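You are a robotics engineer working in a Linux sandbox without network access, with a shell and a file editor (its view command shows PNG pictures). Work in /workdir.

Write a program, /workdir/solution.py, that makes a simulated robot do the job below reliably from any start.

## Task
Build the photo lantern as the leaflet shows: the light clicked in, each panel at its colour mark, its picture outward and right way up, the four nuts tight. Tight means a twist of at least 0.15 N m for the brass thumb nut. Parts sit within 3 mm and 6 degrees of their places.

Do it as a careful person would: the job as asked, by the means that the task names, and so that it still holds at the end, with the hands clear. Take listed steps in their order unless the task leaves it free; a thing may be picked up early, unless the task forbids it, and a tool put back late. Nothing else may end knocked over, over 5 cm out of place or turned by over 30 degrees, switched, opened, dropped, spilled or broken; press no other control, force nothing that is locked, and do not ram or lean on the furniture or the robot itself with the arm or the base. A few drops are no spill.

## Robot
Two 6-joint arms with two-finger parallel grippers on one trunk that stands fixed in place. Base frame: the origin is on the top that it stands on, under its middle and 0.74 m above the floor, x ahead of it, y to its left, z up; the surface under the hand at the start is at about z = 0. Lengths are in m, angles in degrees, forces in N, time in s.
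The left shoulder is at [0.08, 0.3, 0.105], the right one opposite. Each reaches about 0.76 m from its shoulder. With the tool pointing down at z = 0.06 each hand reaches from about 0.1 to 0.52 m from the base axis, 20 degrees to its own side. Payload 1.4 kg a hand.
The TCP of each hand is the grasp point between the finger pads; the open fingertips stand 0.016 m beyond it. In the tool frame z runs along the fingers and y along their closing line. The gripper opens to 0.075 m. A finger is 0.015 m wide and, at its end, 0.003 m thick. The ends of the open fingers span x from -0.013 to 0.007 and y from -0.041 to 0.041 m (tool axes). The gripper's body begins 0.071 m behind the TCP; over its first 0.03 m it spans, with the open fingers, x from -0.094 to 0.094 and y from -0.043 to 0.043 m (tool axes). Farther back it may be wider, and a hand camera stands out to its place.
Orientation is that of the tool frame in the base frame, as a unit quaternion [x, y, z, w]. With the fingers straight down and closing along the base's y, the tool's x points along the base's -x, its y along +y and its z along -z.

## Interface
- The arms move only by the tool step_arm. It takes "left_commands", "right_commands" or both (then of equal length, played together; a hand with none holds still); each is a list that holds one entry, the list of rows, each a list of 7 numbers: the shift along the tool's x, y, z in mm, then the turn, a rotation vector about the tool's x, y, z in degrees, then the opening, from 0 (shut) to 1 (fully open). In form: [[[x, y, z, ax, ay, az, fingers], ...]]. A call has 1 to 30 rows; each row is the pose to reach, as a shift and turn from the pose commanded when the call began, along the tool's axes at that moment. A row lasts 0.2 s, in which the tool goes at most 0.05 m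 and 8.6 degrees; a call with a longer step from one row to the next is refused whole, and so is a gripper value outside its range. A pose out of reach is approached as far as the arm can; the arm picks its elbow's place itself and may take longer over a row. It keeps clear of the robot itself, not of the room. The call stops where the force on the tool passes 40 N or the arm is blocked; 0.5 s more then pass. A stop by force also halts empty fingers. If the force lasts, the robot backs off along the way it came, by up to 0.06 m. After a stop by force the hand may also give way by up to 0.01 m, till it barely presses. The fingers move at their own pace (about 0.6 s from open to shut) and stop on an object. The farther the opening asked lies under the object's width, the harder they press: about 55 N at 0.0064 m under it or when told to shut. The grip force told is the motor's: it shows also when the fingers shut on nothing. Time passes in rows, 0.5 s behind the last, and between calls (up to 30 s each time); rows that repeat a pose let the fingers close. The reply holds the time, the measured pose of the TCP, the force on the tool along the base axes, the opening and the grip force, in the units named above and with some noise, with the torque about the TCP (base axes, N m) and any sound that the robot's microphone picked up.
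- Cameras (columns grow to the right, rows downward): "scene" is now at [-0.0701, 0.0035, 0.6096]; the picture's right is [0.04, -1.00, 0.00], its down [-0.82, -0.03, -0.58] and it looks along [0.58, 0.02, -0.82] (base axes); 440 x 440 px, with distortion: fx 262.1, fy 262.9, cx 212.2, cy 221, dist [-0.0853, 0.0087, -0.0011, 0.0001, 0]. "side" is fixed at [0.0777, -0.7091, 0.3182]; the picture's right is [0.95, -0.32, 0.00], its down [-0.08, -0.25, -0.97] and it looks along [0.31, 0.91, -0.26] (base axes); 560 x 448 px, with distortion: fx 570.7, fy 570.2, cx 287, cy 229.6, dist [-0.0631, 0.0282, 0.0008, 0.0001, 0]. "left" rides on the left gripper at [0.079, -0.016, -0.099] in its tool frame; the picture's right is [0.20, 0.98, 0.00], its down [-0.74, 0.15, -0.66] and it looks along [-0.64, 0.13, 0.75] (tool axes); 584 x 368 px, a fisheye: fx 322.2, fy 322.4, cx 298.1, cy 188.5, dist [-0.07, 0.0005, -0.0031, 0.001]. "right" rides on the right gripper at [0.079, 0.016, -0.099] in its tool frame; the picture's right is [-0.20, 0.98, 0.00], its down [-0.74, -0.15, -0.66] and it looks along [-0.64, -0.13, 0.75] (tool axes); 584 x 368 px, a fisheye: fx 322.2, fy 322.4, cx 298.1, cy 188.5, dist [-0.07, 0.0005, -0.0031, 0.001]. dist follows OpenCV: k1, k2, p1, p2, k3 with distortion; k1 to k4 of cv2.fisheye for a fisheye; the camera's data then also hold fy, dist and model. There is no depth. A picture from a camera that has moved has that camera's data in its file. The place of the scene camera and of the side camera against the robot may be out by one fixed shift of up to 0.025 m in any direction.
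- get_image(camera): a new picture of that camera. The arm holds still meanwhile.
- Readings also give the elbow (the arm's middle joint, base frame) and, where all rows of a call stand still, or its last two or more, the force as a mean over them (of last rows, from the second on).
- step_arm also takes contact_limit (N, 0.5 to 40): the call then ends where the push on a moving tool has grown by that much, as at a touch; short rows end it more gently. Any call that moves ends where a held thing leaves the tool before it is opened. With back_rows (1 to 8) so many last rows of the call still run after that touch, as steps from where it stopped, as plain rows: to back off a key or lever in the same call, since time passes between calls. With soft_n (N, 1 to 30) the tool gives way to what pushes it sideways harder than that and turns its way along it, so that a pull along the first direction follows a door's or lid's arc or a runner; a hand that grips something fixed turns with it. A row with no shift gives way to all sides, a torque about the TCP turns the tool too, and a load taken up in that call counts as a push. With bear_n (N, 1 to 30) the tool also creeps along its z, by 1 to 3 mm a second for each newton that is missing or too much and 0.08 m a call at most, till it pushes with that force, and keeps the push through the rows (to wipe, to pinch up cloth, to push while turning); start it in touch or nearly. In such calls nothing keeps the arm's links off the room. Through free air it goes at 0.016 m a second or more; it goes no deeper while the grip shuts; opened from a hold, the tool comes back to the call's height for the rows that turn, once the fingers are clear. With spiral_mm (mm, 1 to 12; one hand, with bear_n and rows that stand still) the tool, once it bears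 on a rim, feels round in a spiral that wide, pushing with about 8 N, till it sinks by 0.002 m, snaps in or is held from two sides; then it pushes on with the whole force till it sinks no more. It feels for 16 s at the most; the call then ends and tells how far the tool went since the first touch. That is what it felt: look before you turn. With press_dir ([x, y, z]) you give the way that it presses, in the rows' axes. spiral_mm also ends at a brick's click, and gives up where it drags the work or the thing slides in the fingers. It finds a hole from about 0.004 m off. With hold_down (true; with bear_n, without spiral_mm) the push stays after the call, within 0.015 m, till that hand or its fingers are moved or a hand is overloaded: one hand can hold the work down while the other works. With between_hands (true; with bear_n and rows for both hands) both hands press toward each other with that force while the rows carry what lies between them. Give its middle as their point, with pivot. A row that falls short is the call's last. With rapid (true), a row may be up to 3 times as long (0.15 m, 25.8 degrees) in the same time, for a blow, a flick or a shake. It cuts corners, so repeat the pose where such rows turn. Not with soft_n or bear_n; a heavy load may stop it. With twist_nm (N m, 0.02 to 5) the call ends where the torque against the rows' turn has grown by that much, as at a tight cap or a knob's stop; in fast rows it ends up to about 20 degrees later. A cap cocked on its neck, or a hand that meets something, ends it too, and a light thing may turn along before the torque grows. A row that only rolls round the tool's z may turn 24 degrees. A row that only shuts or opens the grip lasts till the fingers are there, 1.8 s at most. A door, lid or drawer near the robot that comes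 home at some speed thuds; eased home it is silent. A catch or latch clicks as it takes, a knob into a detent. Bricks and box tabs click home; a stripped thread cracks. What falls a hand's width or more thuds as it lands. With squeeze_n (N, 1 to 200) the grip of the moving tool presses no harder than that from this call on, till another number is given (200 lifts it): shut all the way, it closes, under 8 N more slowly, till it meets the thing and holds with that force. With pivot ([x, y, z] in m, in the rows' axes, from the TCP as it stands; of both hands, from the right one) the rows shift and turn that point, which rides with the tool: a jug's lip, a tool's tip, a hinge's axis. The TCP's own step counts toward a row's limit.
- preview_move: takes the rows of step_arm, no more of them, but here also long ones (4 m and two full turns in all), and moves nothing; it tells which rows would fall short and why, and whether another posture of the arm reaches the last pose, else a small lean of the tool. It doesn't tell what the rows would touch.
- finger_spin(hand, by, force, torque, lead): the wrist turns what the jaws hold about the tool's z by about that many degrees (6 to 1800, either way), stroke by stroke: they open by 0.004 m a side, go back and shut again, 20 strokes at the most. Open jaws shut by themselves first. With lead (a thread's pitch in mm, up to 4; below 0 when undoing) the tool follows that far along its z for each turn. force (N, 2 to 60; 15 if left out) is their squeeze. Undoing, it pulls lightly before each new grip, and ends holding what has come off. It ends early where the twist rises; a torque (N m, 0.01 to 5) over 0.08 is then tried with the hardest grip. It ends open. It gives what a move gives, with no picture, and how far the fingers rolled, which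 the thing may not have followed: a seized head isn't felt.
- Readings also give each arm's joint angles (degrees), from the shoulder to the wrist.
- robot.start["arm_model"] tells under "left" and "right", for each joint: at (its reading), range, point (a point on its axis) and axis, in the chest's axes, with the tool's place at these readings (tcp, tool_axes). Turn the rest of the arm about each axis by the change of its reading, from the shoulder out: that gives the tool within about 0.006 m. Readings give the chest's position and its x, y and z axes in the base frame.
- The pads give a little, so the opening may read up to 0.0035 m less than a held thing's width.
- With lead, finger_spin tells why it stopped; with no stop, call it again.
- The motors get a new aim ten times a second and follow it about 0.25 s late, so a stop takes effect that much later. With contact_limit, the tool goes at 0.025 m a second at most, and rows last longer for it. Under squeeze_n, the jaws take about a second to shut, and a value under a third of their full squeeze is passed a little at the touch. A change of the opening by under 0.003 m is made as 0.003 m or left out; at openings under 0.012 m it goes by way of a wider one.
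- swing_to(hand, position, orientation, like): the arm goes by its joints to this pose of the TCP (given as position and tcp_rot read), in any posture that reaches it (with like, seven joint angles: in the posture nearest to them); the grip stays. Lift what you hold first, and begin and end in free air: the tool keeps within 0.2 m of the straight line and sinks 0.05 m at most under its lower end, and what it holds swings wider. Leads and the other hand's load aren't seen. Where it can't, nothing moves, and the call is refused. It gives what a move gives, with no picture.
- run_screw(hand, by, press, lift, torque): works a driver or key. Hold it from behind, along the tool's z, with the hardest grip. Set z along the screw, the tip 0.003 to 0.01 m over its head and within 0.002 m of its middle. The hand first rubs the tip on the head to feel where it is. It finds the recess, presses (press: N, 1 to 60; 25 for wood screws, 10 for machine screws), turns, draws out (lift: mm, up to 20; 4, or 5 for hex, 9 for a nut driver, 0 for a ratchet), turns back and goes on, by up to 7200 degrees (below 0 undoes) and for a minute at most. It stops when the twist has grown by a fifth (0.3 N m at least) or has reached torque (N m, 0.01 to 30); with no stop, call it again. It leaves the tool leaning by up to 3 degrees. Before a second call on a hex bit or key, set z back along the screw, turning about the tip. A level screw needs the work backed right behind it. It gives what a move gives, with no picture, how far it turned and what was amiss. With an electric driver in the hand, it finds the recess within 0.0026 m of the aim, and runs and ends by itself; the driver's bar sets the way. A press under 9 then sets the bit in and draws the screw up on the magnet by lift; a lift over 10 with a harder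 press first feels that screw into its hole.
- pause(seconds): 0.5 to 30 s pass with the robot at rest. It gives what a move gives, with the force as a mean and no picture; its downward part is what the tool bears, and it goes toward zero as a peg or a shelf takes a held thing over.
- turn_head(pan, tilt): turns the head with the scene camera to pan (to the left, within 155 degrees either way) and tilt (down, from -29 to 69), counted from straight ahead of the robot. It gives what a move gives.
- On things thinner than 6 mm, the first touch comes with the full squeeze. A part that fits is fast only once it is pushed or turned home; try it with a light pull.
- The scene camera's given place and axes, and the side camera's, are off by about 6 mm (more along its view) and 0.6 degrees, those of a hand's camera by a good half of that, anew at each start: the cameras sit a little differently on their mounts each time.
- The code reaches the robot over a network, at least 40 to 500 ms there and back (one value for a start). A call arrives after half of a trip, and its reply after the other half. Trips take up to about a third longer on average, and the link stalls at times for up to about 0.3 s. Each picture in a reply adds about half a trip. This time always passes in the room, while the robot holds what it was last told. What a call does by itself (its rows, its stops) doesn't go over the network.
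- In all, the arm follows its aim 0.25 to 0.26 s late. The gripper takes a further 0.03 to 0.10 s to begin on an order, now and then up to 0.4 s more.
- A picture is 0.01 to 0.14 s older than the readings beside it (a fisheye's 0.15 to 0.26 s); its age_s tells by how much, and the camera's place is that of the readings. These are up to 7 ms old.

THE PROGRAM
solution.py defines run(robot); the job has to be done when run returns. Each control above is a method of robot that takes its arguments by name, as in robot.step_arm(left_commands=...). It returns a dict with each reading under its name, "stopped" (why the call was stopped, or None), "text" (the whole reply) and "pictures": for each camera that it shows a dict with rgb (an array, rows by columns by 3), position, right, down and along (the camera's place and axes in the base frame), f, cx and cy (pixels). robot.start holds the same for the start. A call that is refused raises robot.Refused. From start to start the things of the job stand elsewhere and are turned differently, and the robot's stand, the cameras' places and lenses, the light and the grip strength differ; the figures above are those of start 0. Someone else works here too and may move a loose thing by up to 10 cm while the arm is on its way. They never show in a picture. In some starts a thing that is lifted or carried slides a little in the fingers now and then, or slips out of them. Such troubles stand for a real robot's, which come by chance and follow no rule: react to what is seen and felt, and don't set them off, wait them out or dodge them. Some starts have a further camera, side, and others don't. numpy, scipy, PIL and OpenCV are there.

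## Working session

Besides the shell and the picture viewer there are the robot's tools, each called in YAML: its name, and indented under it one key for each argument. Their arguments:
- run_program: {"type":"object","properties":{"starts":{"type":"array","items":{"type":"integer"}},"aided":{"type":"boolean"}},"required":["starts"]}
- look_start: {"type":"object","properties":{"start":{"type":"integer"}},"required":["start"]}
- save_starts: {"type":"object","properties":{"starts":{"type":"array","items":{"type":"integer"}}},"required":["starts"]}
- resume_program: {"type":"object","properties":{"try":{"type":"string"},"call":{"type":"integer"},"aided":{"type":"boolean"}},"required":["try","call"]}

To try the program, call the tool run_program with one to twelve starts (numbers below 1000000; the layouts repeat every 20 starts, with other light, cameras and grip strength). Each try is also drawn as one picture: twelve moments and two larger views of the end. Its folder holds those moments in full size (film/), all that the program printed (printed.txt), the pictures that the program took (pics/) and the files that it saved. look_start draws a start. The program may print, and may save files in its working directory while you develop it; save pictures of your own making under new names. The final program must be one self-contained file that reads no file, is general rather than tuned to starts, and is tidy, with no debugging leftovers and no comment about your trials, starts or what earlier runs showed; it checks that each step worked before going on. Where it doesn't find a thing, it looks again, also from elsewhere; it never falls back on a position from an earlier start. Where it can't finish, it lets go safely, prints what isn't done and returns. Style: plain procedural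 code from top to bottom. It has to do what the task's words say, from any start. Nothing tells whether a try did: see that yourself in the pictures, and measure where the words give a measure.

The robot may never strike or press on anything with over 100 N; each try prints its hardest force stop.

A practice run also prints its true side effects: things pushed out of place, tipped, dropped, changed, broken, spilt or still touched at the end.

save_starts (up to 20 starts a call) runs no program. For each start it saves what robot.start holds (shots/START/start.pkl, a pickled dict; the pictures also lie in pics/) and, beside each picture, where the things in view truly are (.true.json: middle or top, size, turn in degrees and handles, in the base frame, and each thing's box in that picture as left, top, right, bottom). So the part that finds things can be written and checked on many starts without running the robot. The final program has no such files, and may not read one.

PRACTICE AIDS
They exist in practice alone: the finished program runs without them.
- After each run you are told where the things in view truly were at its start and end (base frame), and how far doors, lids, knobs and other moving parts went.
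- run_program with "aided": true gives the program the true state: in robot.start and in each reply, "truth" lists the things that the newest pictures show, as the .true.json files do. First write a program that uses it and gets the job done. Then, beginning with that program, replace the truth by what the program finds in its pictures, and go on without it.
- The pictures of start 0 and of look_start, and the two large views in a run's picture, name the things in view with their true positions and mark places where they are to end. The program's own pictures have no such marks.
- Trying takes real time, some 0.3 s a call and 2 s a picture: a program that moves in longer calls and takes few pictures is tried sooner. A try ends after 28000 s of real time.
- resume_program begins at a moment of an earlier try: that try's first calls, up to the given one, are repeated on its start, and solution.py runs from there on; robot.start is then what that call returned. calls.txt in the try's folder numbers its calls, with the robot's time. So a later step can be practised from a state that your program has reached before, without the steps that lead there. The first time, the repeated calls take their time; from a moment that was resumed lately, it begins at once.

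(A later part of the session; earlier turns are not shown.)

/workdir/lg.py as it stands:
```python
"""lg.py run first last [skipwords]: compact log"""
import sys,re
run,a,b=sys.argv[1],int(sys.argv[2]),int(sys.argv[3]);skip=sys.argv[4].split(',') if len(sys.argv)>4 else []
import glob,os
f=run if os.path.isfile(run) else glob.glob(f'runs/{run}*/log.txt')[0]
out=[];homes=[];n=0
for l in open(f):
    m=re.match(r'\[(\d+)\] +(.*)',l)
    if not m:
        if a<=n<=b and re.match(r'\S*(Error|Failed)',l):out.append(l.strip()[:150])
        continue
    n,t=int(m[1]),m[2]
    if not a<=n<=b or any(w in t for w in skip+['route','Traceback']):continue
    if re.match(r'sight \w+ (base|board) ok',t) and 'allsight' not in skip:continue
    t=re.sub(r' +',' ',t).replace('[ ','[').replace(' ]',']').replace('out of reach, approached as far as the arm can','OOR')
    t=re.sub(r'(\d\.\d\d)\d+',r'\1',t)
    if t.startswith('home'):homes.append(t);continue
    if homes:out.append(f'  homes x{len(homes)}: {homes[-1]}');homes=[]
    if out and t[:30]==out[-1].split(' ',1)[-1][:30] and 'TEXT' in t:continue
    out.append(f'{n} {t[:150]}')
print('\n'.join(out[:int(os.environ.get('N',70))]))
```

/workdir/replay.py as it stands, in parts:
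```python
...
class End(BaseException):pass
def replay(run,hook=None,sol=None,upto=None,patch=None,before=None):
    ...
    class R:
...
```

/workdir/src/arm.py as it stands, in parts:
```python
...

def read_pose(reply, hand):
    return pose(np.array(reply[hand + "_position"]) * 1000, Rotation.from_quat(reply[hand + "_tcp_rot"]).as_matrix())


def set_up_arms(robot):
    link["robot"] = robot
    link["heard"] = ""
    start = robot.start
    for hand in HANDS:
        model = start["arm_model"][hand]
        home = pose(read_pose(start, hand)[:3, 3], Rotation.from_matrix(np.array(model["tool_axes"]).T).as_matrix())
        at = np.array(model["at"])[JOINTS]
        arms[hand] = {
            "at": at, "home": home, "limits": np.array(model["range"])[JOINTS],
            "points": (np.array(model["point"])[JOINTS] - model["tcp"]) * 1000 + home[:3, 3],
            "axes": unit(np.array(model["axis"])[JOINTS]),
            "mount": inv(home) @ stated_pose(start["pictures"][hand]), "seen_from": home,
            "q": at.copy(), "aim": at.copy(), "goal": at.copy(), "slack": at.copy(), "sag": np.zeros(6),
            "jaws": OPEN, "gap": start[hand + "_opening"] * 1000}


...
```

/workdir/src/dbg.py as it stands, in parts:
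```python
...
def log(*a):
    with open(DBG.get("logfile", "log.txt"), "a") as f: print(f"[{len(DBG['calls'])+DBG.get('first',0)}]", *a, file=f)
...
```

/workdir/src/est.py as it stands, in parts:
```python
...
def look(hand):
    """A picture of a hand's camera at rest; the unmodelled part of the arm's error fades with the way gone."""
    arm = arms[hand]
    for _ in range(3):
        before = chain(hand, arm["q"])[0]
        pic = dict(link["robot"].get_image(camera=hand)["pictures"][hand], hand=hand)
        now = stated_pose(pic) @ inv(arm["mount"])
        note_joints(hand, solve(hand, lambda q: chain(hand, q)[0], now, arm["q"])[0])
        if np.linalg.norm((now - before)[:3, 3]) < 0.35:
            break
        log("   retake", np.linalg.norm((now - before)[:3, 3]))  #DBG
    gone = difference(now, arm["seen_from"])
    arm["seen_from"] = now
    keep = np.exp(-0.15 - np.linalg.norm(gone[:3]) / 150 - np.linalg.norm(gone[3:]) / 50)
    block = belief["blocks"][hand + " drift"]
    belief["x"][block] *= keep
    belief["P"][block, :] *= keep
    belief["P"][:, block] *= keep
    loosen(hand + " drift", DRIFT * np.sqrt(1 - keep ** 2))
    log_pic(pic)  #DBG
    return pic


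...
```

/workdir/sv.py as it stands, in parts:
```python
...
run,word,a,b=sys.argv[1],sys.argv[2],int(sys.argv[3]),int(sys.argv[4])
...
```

```bash
cd /workdir; N=90 python3 lg.py 013_start4 22 120 | cut -c1-140
```

```text
23 retake 0.35
26 retake 0.54
27 calibrated right 4 [6.5 -1.07 -7.11 -0.09 -0.18 0.22] [-0.29 -0.76 -0.13 -3.98 -0.34 -1.77] [0.4 0.77 3.18 -0.1 0.07 -0.06] [0.75 -16.23 
28 CHECKPOINT kit
28 grip light 0.96 left fingers [0.04 -0.5 -0.87] [-0.46 5.46 21.]
30 sight left light ok 0.72 44 z2=0.6 [-0.16 -1.32 0.54 -0.05 -0.08 -0.]
30 sight left light ok 0.72 44 z2=0.4 [-0.16 -1.34 0.54 -0.14 -0.21 -0.]
33 retake 0.73
34 sight left light ok 0.79 45 z2=0.5 [0.37 -0.33 0.11 0.03 -0.15 -0.]
34 sight left light ok 0.77 44 z2=0.4 [0.41 -0.38 0.1 0.08 -0.33 -0.]
34 arrived [1.85 -1.5 4.7 -0.6 -0.74 -0.]
37 retake 0.79
38 sight left light ok 0.67 38 z2=0.2 [-0.02 0.17 -0.05 0.06 -0.08 -0.]
38 sight left light ok 0.65 37 z2=0.2 [-0.02 0.18 -0.04 0.12 -0.2 -0.]
38 arrived [1.12 -0.68 2.65 -0.37 -0.4 -0.02]
41 retake 0.65
42 sight left light ok 0.77 44 z2=0.4 [0.03 -0.02 0.27 0.03 -0.07 -0.]
42 sight left light ok 0.77 44 z2=0.2 [0.04 -0.01 0.28 0.06 -0.15 -0.]
42 arrived [0.5 -0.26 0.63 -0.11 -0.06 -0.]
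43 held at [-2.14 0.43 7.7] gap 42.1 [0.01 -0.1 0.]
47 sight left light ok 0.77 36 z2=1.7 [0.3 0.18 1.01 0.76 0.38 0.39]
47 sight left light ok 0.79 37 z2=0.6 [0.29 0.42 1.09 0.92 0.34 0.24]
48 watch right ['light', 'base'] [-134.36 15.58 55. 240.]
50 retake 0.63
51 sight left light ok 0.85 29 z2=0.1 [-0.01 0.13 0.08 -0.07 -0.1 -0.11]
51 sight left light ok 0.85 29 z2=0.1 [-0.01 0.17 0.1 -0.09 -0.18 -0.09]
52 retake 0.64
53 sight right light ok 0.59 24 z2=0.1 [-0.3 0.28 0.12 -0.04 0.01 0.01]
53 sight right light ok 0.65 28 z2=0.4 [-1.48 1.05 0.05 -1.44 -0.17 -0.02]
  homes x1: home 0 [-0.5 1.1] z 5.3
56 retake 0.41
57 retake 0.49
58 sight left light ok 0.91 31 z2=0.0 [-0.04 0.05 0.06 -0.06 -0.03 -0.02]
58 sight left light ok 0.88 30 z2=0.1 [-0.09 0.08 0.05 -0.13 -0.11 -0.04]
59 retake 0.54
60 sight right light ok 0.63 27 z2=2.3 [-1.78 1.23 0.31 0.14 -0.11 -0.12]
60 sight right light BAD 0.46 17 z2=8.3 [-0.38 0.82 -18.99 -6.76 -0.61 -0.03]
  homes x2: home 2 [0.47 -0.02] z 4.4
62 sank [0.49 0.14 -2.33] [-0.3 -0.1 0.2]
65 light [0.73 -0.14 2.05 0.17 0.14 -0.23]
67 on light [0.82 -0.23 3.58 -0.14 -0.22 0.13]
68 press 12 [-0.86 2.73 0.84 0.72 0.26 0.24] [-0.3 -1.5 12.2]
69 TEXT ['heard: snap']
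69 press 19 [-2.13 4.75 -2.57 1.4 0.68 0.22] [1.2 -2.6 16.9]
73 sight left light ok 0.62 15 z2=0.8 [0.25 0.12 1.51 -0.34 -0.4 -0.]
73 sight left light ok 0.65 17 z2=0.1 [0.52 -0.49 0.84 -0.56 0.2 0.]
74 retake 0.82
75 sight right light BAD 0.46 27 z2=0.1 [0.47 -0.11 -0.19 -0.12 0.22 0.]
75 sight right light ok 0.53 31 z2=0.9 [0.22 0.03 -1.22 0.67 3.14 -0.]
75 MOVED light [0.22 0.03 -1.22 0.67 3.14 -0.]
75 sight right light ok 0.55 32 z2=0.0 [0.08 -0.02 -0.04 0.04 0.15 0.]
75 PLACED light [np.float64(0.62), np.float64(0.55)] [-0.27 -0.06 0. -0.87 2.77 0.04]
75 CHECKPOINT light
75 grip post 1 1.0 left fingers [0.56 0. -0.83] [-5.85 0. 59.1]
78 sight left post 1 ok 0.75 85 z2=0.6 [0.4 0.09 -0.41 -0.19 -0.11 0.56]
78 sight left post 1 ok 0.75 85 z2=0.4 [0.7 0.14 -0.51 -0.18 -0.2 0.53]
81 sight left post 1 ok 0.53 65 z2=1.7 [0.37 -0.55 0. 0.07 -0.18 -0.28]
81 sight left post 1 ok 0.59 73 z2=1.4 [1.4 0.3 -0.15 0.09 -0.19 3.93]
81 arrived [1.36 0.21 1. -0.03 -0.06 -0.19]
84 retake 0.52
85 sight left post 1 BAD 0.47 58 z2=0.8 [0.13 -0.21 0.2 0.04 -0.04 0.08]
85 sight left post 1 ok 0.58 71 z2=1.4 [1.42 0.5 0.08 0.23 -0.12 3.36]
85 MOVED post 1 [1.42 0.5 0.08 0.23 -0.12 3.36]
85 sight left post 1 ok 0.59 73 z2=0.0 [0.11 0.01 0. 0.01 -0.05 0.02]
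85 arrived [0.33 -0.51 -0.54 -0.09 -0.29 3.61]
86 held at [-2.83 -0.21 7.21] gap 19.5 [-0.02 0. -3.57]
88 retake 0.38
89 sight left post 1 ok 0.57 54 z2=1.8 [-0.55 -0.23 0.07 -0.44 0.56 0.03]
89 sight left post 1 ok 0.62 55 z2=1.1 [1.29 0.01 6.01 -0.34 1. -0.16]
90 watch right ['post 1', 'base'] [-54.54 66.3 55. 240.]
92 retake 0.72
93 sight left post 1 ok 0.57 54 z2=1.4 [-0.98 -0.04 0.01 0.1 0.84 0.04]
93 sight left post 1 ok 0.63 59 z2=0.3 [-0.03 0.05 2.58 0.08 2.19 0.09]
94 retake 0.43
95 sight right post 1 ok 0.64 45 z2=0.8 [-1.18 0.53 0.12 0.01 -0.23 -0.01]
95 sight right post 1 ok 0.71 50 z2=0.2 [-1.39 0.08 0.1 0.13 -1.83 -0.02]
95 MOVED post 1 [-1.39 0.08 0.1 0.13 -1.83 -0.02]
95 sight right post 1 ok 0.71 50 z2=0.0 [-0.16 0.08 0.03 0.09 0.1 0.]
  homes x1: home 0 [-1.25 -2.67] z 2.3
98 retake 0.72
99 sight left post 1 ok 0.67 64 z2=3.1 [1.29 -0.11 0.01 0.06 1.88 0.07]
99 sight left post 1 ok 0.71 67 z2=0.7 [2.74 0.11 -0.17 -0.29 3.68 0.04]
100 retake 0.35
101 sight right post 1 ok 0.76 54 z2=1.2 [-0.75 -0.08 0.27 0.07 -0.3 -0.02]
101 sight right post 1 ok 0.69 48 z2=0.2 [-0.73 -0.21 0.32 0.07 -2.14 0.04]
  homes x3: home 3 [0.76 0.05] z 5.0
104 sank [0.23 0.36 -9.04] [0.8 -0.7 -0.2]
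105 lower 62.96 [0.25 0.09 60.46 0.13 0.39 0.37] [1.2 -0.8 -0.3] 0
106 lower 28.45 [-0.12 -0.27 27.02 0.08 -0.02 0.43] [1. -0.1 -0.6] 0
107 lower 0 [-0.08 -0.41 0.11 0.04 -0.23 0.27] [0.4 -0.7 1.3] 0
```

```bash
cd /workdir; N=90 python3 lg.py 013_start4 108 120 | cut -c1-140; cat sv.py; cat replay.py
```

```text
111 retake 0.42
112 sight left post 1 ok 0.82 60 z2=0.8 [-0. 0.21 -0.57 -0.09 -0.09 0.6]
112 sight left post 1 BAD 0.34 23 z2=10.1 [1.04 -7.21 15.75 0.36 1.93 1.79]
113 sight right post 1 ok 0.74 74 z2=0.3 [-0.28 0.32 -0.14 -0.01 0.03 -0.02]
113 sight right post 1 ok 0.82 77 z2=3.4 [-2.77 2.1 -2.41 -1.64 -3.48 -2.3]
113 MOVED post 1 [-2.77 2.1 -2.41 -1.64 -3.48 -2.3]
113 sight right post 1 ok 0.85 80 z2=0.6 [-1.36 0.71 -0.4 -0.36 -0.56 -0.13]
113 PLACED post 1 [np.float64(0.82), np.float64(0.85)] [0.7 0.25 -2.64 -4.11 2.07 -1.78]
<run_path>.Failed: the post 1 doesn't sit in its place
"""sv.py run word first last [zoom] [cols]: draws the sightings of things whose name holds word between calls first..last"""
import sys
from replay import *
import dev,cv2
run,word,a,b=sys.argv[1],sys.argv[2],int(sys.argv[3]),int(sys.argv[4])
size=int(sys.argv[5]) if len(sys.argv)>5 else 480
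cols=int(sys.argv[6]) if len(sys.argv)>6 else 3
ims=[]
def hook(g,pic,name,view,z,good):
    if word in name and a<=pic.get('n',0)<=b:
        _,shape,place,bl=view;T=place(z);E=g['visible_pieces'](pic,shape,T,bl)
        if not len(E):return
        uv,n,tr=g['find_edges'](pic,E,T,2);p=g['project'](pic,g['carry'](T,E[:,:3]));ok=(abs(((uv-p)*n).sum(1))<.9)&(tr>.15)
        c=(p.min(0)+p.max(0))/2;r=max((p.max(0)-p.min(0)).max()/2+12,25);zz=size/2/r
        raw=dev.draw(pic,[],zz,(c[0]-r,c[1]-r,c[0]+r,c[1]+r))
        im=dev.draw(pic,[(E[ok],T,(0,255,0)),(E[~ok],T,(0,0,255))],zz,(c[0]-r,c[1]-r,c[0]+r,c[1]+r))
        cv2.putText(im,f"{pic['n']} {pic['hand']} {name} {'ok' if good else 'BAD'} {ok.mean():.2f}",(4,16),0,.5,(255,255,0),1)
        if os.environ.get('RAW'):ims.append(raw)
        ims.append(im)
try:replay(run,hook,upto=b+1)
except Exception as e:print('ERR',repr(e))
dev.tile(ims,cols);print(len(ims))
"""replay(run_dir, hook=None, sol=None, upto=None): runs the run's solution.py (or sol) against the recorded replies. returns globals"""
import sys,pickle,numpy as np,os
class End(BaseException):pass
def replay(run,hook=None,sol=None,upto=None,patch=None,before=None):
    run=os.path.abspath(run);g={};f=sol or run+'/solution.py';exec(compile(open(f).read(),f,'exec'),g)
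    st,calls=pickle.load(open(run+'/log.pkl','rb'))
    os.makedirs('/tmp/replay',exist_ok=True);g['DBG']['logfile']='/tmp/replay/log.txt';open('/tmp/replay/log.txt','w')
    g['DBG']['hook']=(lambda *a:hook(g,*a)) if hook else (lambda *a:None)
    class R:
        start=st;Refused=ValueError;i=0
        def __getattr__(s,k):
            def call(**kw):
                if R.i>=len(calls) or (upto and R.i+g['DBG'].get('first',0)>=upto):raise End()
                if before:before(g,R.i+g['DBG'].get('first',0),k,kw)
                c=calls[R.i];R.i+=1
                if c[0]!=k:print('replay diverges at',R.i,k,c[0]);raise End()
                return c[2]
            return call
    if patch:patch(g)
    cwd=os.getcwd();os.chdir('/tmp/replay')
    try:g['main'](g['Recorder'](R()))
    except End:pass
    finally:os.chdir(cwd)
    return g
```

```bash
cd /workdir; export OMP_NUM_THREADS=1; RAW=1 python3 sv.py runs/013_start4 post 113 113 420 4; cp view/a.png view/b.png;  RAW=1 python3 sv.py runs/013_start4 post 85 85 420 4; python3 - <<'E'
import cv2,numpy as np
a=cv2.imread('/workdir/view/a.png');b=cv2.imread('/workdir/view/b.png')
cv2.imwrite('/workdir/view/a.png',np.vstack([b[:420],a[:420]]))
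E
```

```text
ERR KeyError('robot')
ERR KeyError('robot')Traceback (most recent call last):
  File "/workdir/sv.py", line 22, in <module>
    dev.tile(ims,cols);print(len(ims))
    ~~~~~~~~^^^^^^^^^^
  File "/workdir/dev.py", line 27, in tile
    h=max(i.shape[0] for i in ims);w=max(i.shape[1] for i in ims)
ValueError: max() iterable argument is empty
Traceback (most recent call last):
  File "/workdir/sv.py", line 22, in <module>
    dev.tile(ims,cols);print(len(ims))
    ~~~~~~~~^^^^^^^^^^
  File "/workdir/dev.py", line 27, in tile
    h=max(i.shape[0] for i in ims);w=max(i.shape[1] for i in ims)
ValueError: max() iterable argument is empty
```

View /workdir/view/a.png

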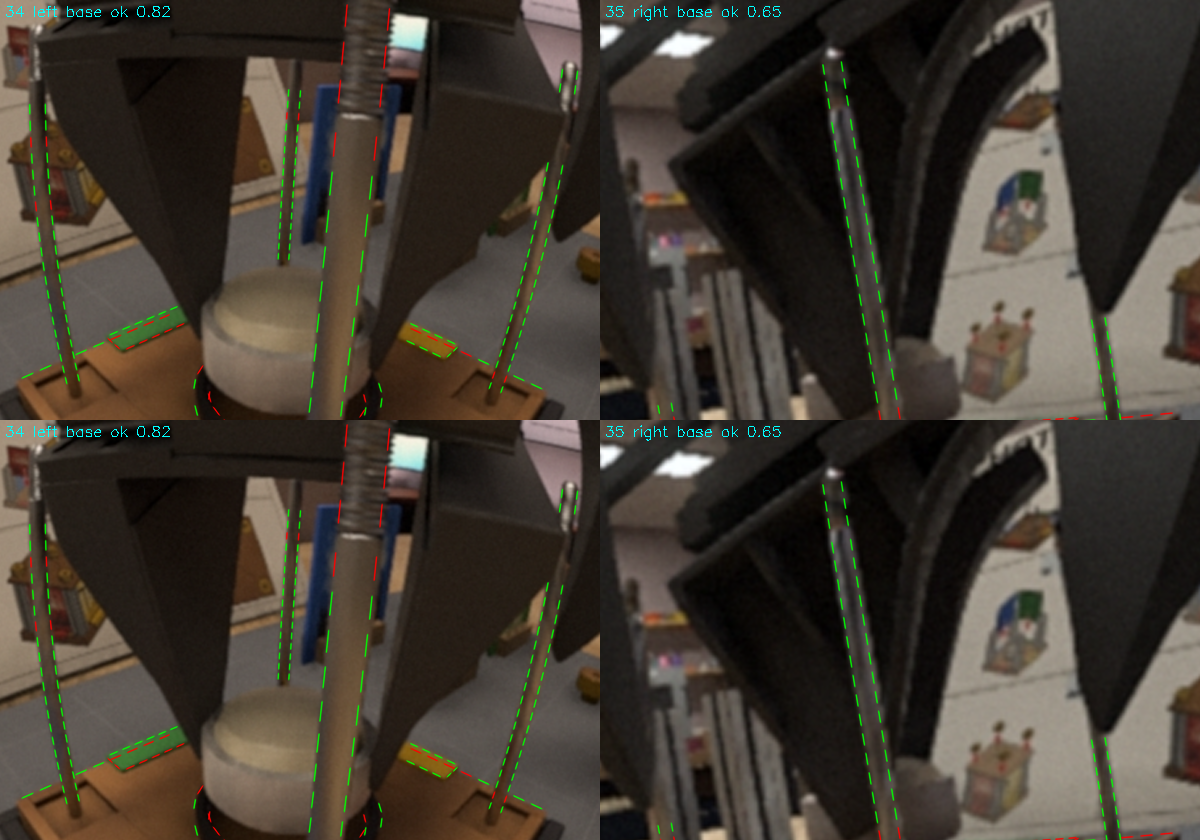

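```bash
cd /workdir; export OMP_NUM_THREADS=1; sed -i "s/    try:g\['main'\](g\['Recorder'\](R()))/    rec=g['Recorder'](R());g['link']['robot']=rec\n    try:g['main'](rec)/" replay.py; RAW=1 python3 sv.py runs/013_start4 post 113 113 400 4; cp view/a.png view/b.png;  RAW=1 python3 sv.py runs/013_start4 post 85 85 400 4; python3 - <<'E'
import cv2,numpy as np
a=cv2.imread('/workdir/view/a.png');b=cv2.imread('/workdir/view/b.png')
cv2.imwrite('/workdir/view/a.png',np.vstack([b[:400],a[:400]]))
E
```

```text
ERR Failed("the post 1 doesn't sit in its place")
6
6
```

View /workdir/view/a.png

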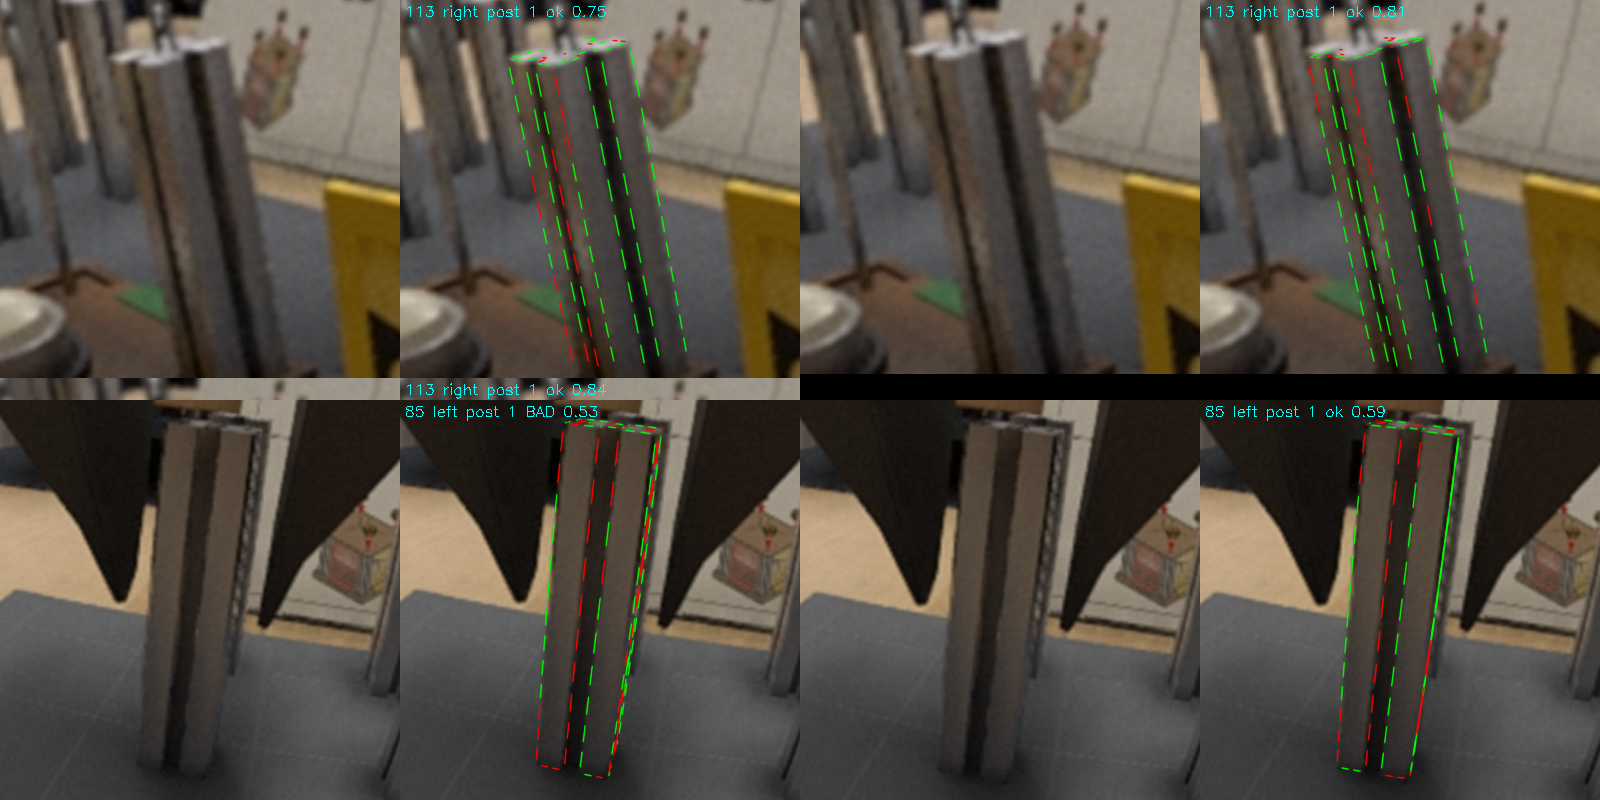

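```bash
cd /workdir; export OMP_NUM_THREADS=1; cat > t19.py <<'E'
from replay import *
import cv2
out=[]
def hook(g,pic,name,view,z,good):
    if 'post' in name and pic['n'] in (78,81,85,89,99,101,112,113) and not any(o[0]==pic['n'] for o in out):
        out.append((pic['n'],pic,view[2](z)))
try:g=replay('runs/013_start4',hook,upto=113)
except Exception as e:print(e)
rows=[]
for n,pic,T in out:
    eye=g['inv'](T)[:3,3];k=np.abs(eye[:2]).argmax();R=g['turn']([0,90][k]+(180 if eye[k]<0 else 0))
    ys=np.arange(-16,16.01,.1);zs=np.arange(-8,100,.25)
    P=np.stack([10.05+0*ys[None]+0*zs[:,None],ys[None]+0*zs[:,None],zs[::-1,None]+0*ys[None]],-1)@R.T
    im=g['sample'](pic['rgb'],g['project'](pic,g['carry'](T,P))).astype(float)
    im=np.clip(im*230/np.percentile(im,97),0,255).astype(np.uint8)[...,::-1].copy()
    for y in(-10.05,-2.15,2.15,10.05):
        x=int((y+16)*10);im[::12,x]=(0,0,255);im[1::12,x]=(0,0,255)
    for z in (0,91):im[int((99.75-z)*4),::6]=(0,0,255)
    cv2.putText(im,f"{n} {np.round(R.T@eye)}",(2,14),0,.45,(0,255,255),1);rows.append(im)
cv2.imwrite('view/a.png',np.vstack([np.hstack(rows[:4]),np.hstack((rows[4:]+rows)[:4])]))
E
python3 t19.py
cat > t20.py <<'E'
from replay import *
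rec=[]
def before(g,n,k,kw):
    rec.append((n,k,{h:{a:g['arms'][h][a].copy() for a in('q','aim','goal','sag')} for h in g['HANDS']},kw))
g=replay('runs/013_start4',None,upto=112,before=before)
np.set_printoptions(precision=2,suppress=True,linewidth=200)
st,calls=pickle.load(open('runs/013_start4/log.pkl','rb'))
for n in (46,47,49,50,51,52,55,56,57,58,59,91,92,93,94,97,98,99):
    k,kw,r=calls[n]
    if k=='get_image':h=kw['camera'];T=g['stated_pose'](r['pictures'][h])@g['inv'](g['arms'][h]['mount']);print(n,h,T[:3,3],list(r)[:4])
    else:print(n,'move',list(kw)[0][:1],[g['read_pose'](r,h)[:3,3] for h in g['HANDS']],[g['chain'](h,rec[n+1][2][h]['q'])[0][:3,3] for h in g['HANDS']])
E
python3 t20.py
```

```text
the post 1 doesn't sit in its place
46 left [327.61 -15.53 162.75] ['stopped', 'text', 'taken', 'truth']
47 move l [array([328.9, -16.7,  69.3]), array([ 298.2, -300.6,  245.3])] [array([328.9 , -16.69,  69.26]), array([ 298.21, -300.57,  245.3 ])]
49 left [328.27 -16.69  68.56] ['stopped', 'text', 'taken', 'truth']
50 left [328.27 -16.69  68.45] ['stopped', 'text', 'taken', 'truth']
51 right [245.89 -53.16  69.85] ['stopped', 'text', 'taken', 'truth']
52 right [245.89 -53.27  69.84] ['stopped', 'text', 'taken', 'truth']
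55 left [330.77 -18.63  57.7 ] ['stopped', 'text', 'taken', 'truth']
56 left [331.11 -18.29  57.57] ['stopped', 'text', 'taken', 'truth']
57 left [331.03 -18.38  57.68] ['stopped', 'text', 'taken', 'truth']
58 right [245.9  -53.5   69.48] ['stopped', 'text', 'taken', 'truth']
59 right [245.9  -53.5   69.48] ['stopped', 'text', 'taken', 'truth']
91 left [375.3  -57.87 207.61] ['stopped', 'text', 'taken', 'truth']
92 left [375.3  -57.87 207.61] ['stopped', 'text', 'taken', 'truth']
93 right [ 331.03 -157.    159.71] ['stopped', 'text', 'taken', 'truth']
94 right [ 331.03 -157.    159.71] ['stopped', 'text', 'taken', 'truth']
97 left [378.19 -59.13 192.13] ['stopped', 'text', 'taken', 'truth']
98 left [378.19 -59.13 192.13] ['stopped', 'text', 'taken', 'truth']
99 right [ 330.85 -156.86  159.47] ['stopped', 'text', 'taken', 'truth']Traceback (most recent call last):
  File "/workdir/t19.py", line 11, in <module>
    eye=g['inv'](T)[:3,3];k=np.abs(eye[:2]).argmax();R=g['turn']([0,90][k]+(180 if eye[k]<0 else 0))
        ^
NameError: name 'g' is not defined
```

View /workdir/view/a.png

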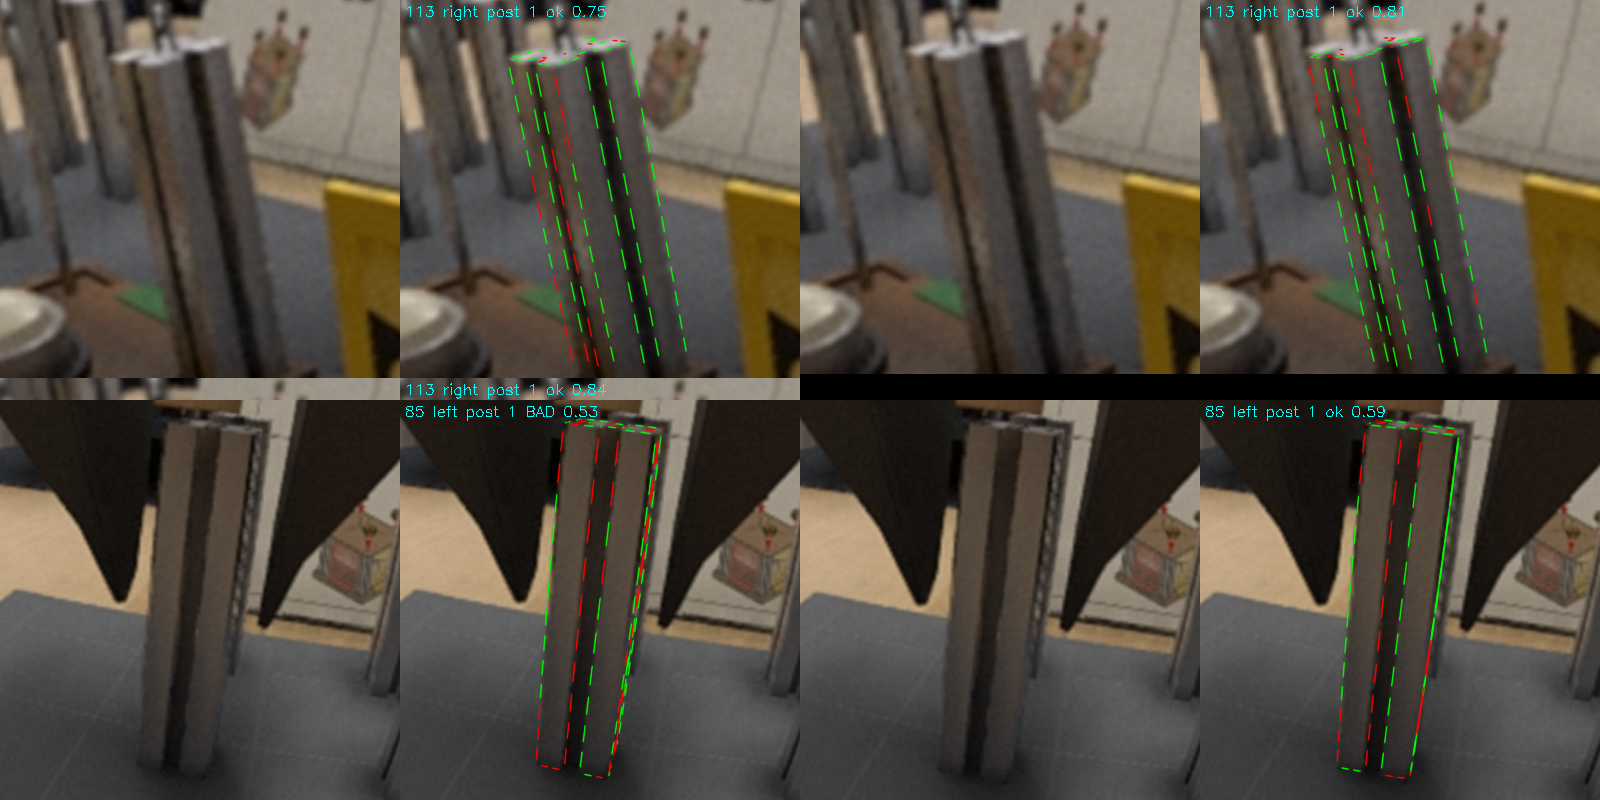

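```bash
cd /workdir; export OMP_NUM_THREADS=1; sed -i 's/^def hook(g,pic,name,view,z,good):/def hook(g,pic,name,view,z,good):\n    globals()["g"]=g/; s/^try:g=replay/try:replay/' t19.py; python3 t19.py; python3 - <<'E'
import pickle
st,calls=pickle.load(open('/workdir/runs/013_start4/log.pkl','rb'));r=calls[49][2];print({k:(v if k in('text','taken') else '') for k,v in r.items()})
E
```

```text
the post 1 doesn't sit in its place
{'stopped': '', 'text': 'taken', 'taken': '', 'truth': '', 'pictures': ''}
```

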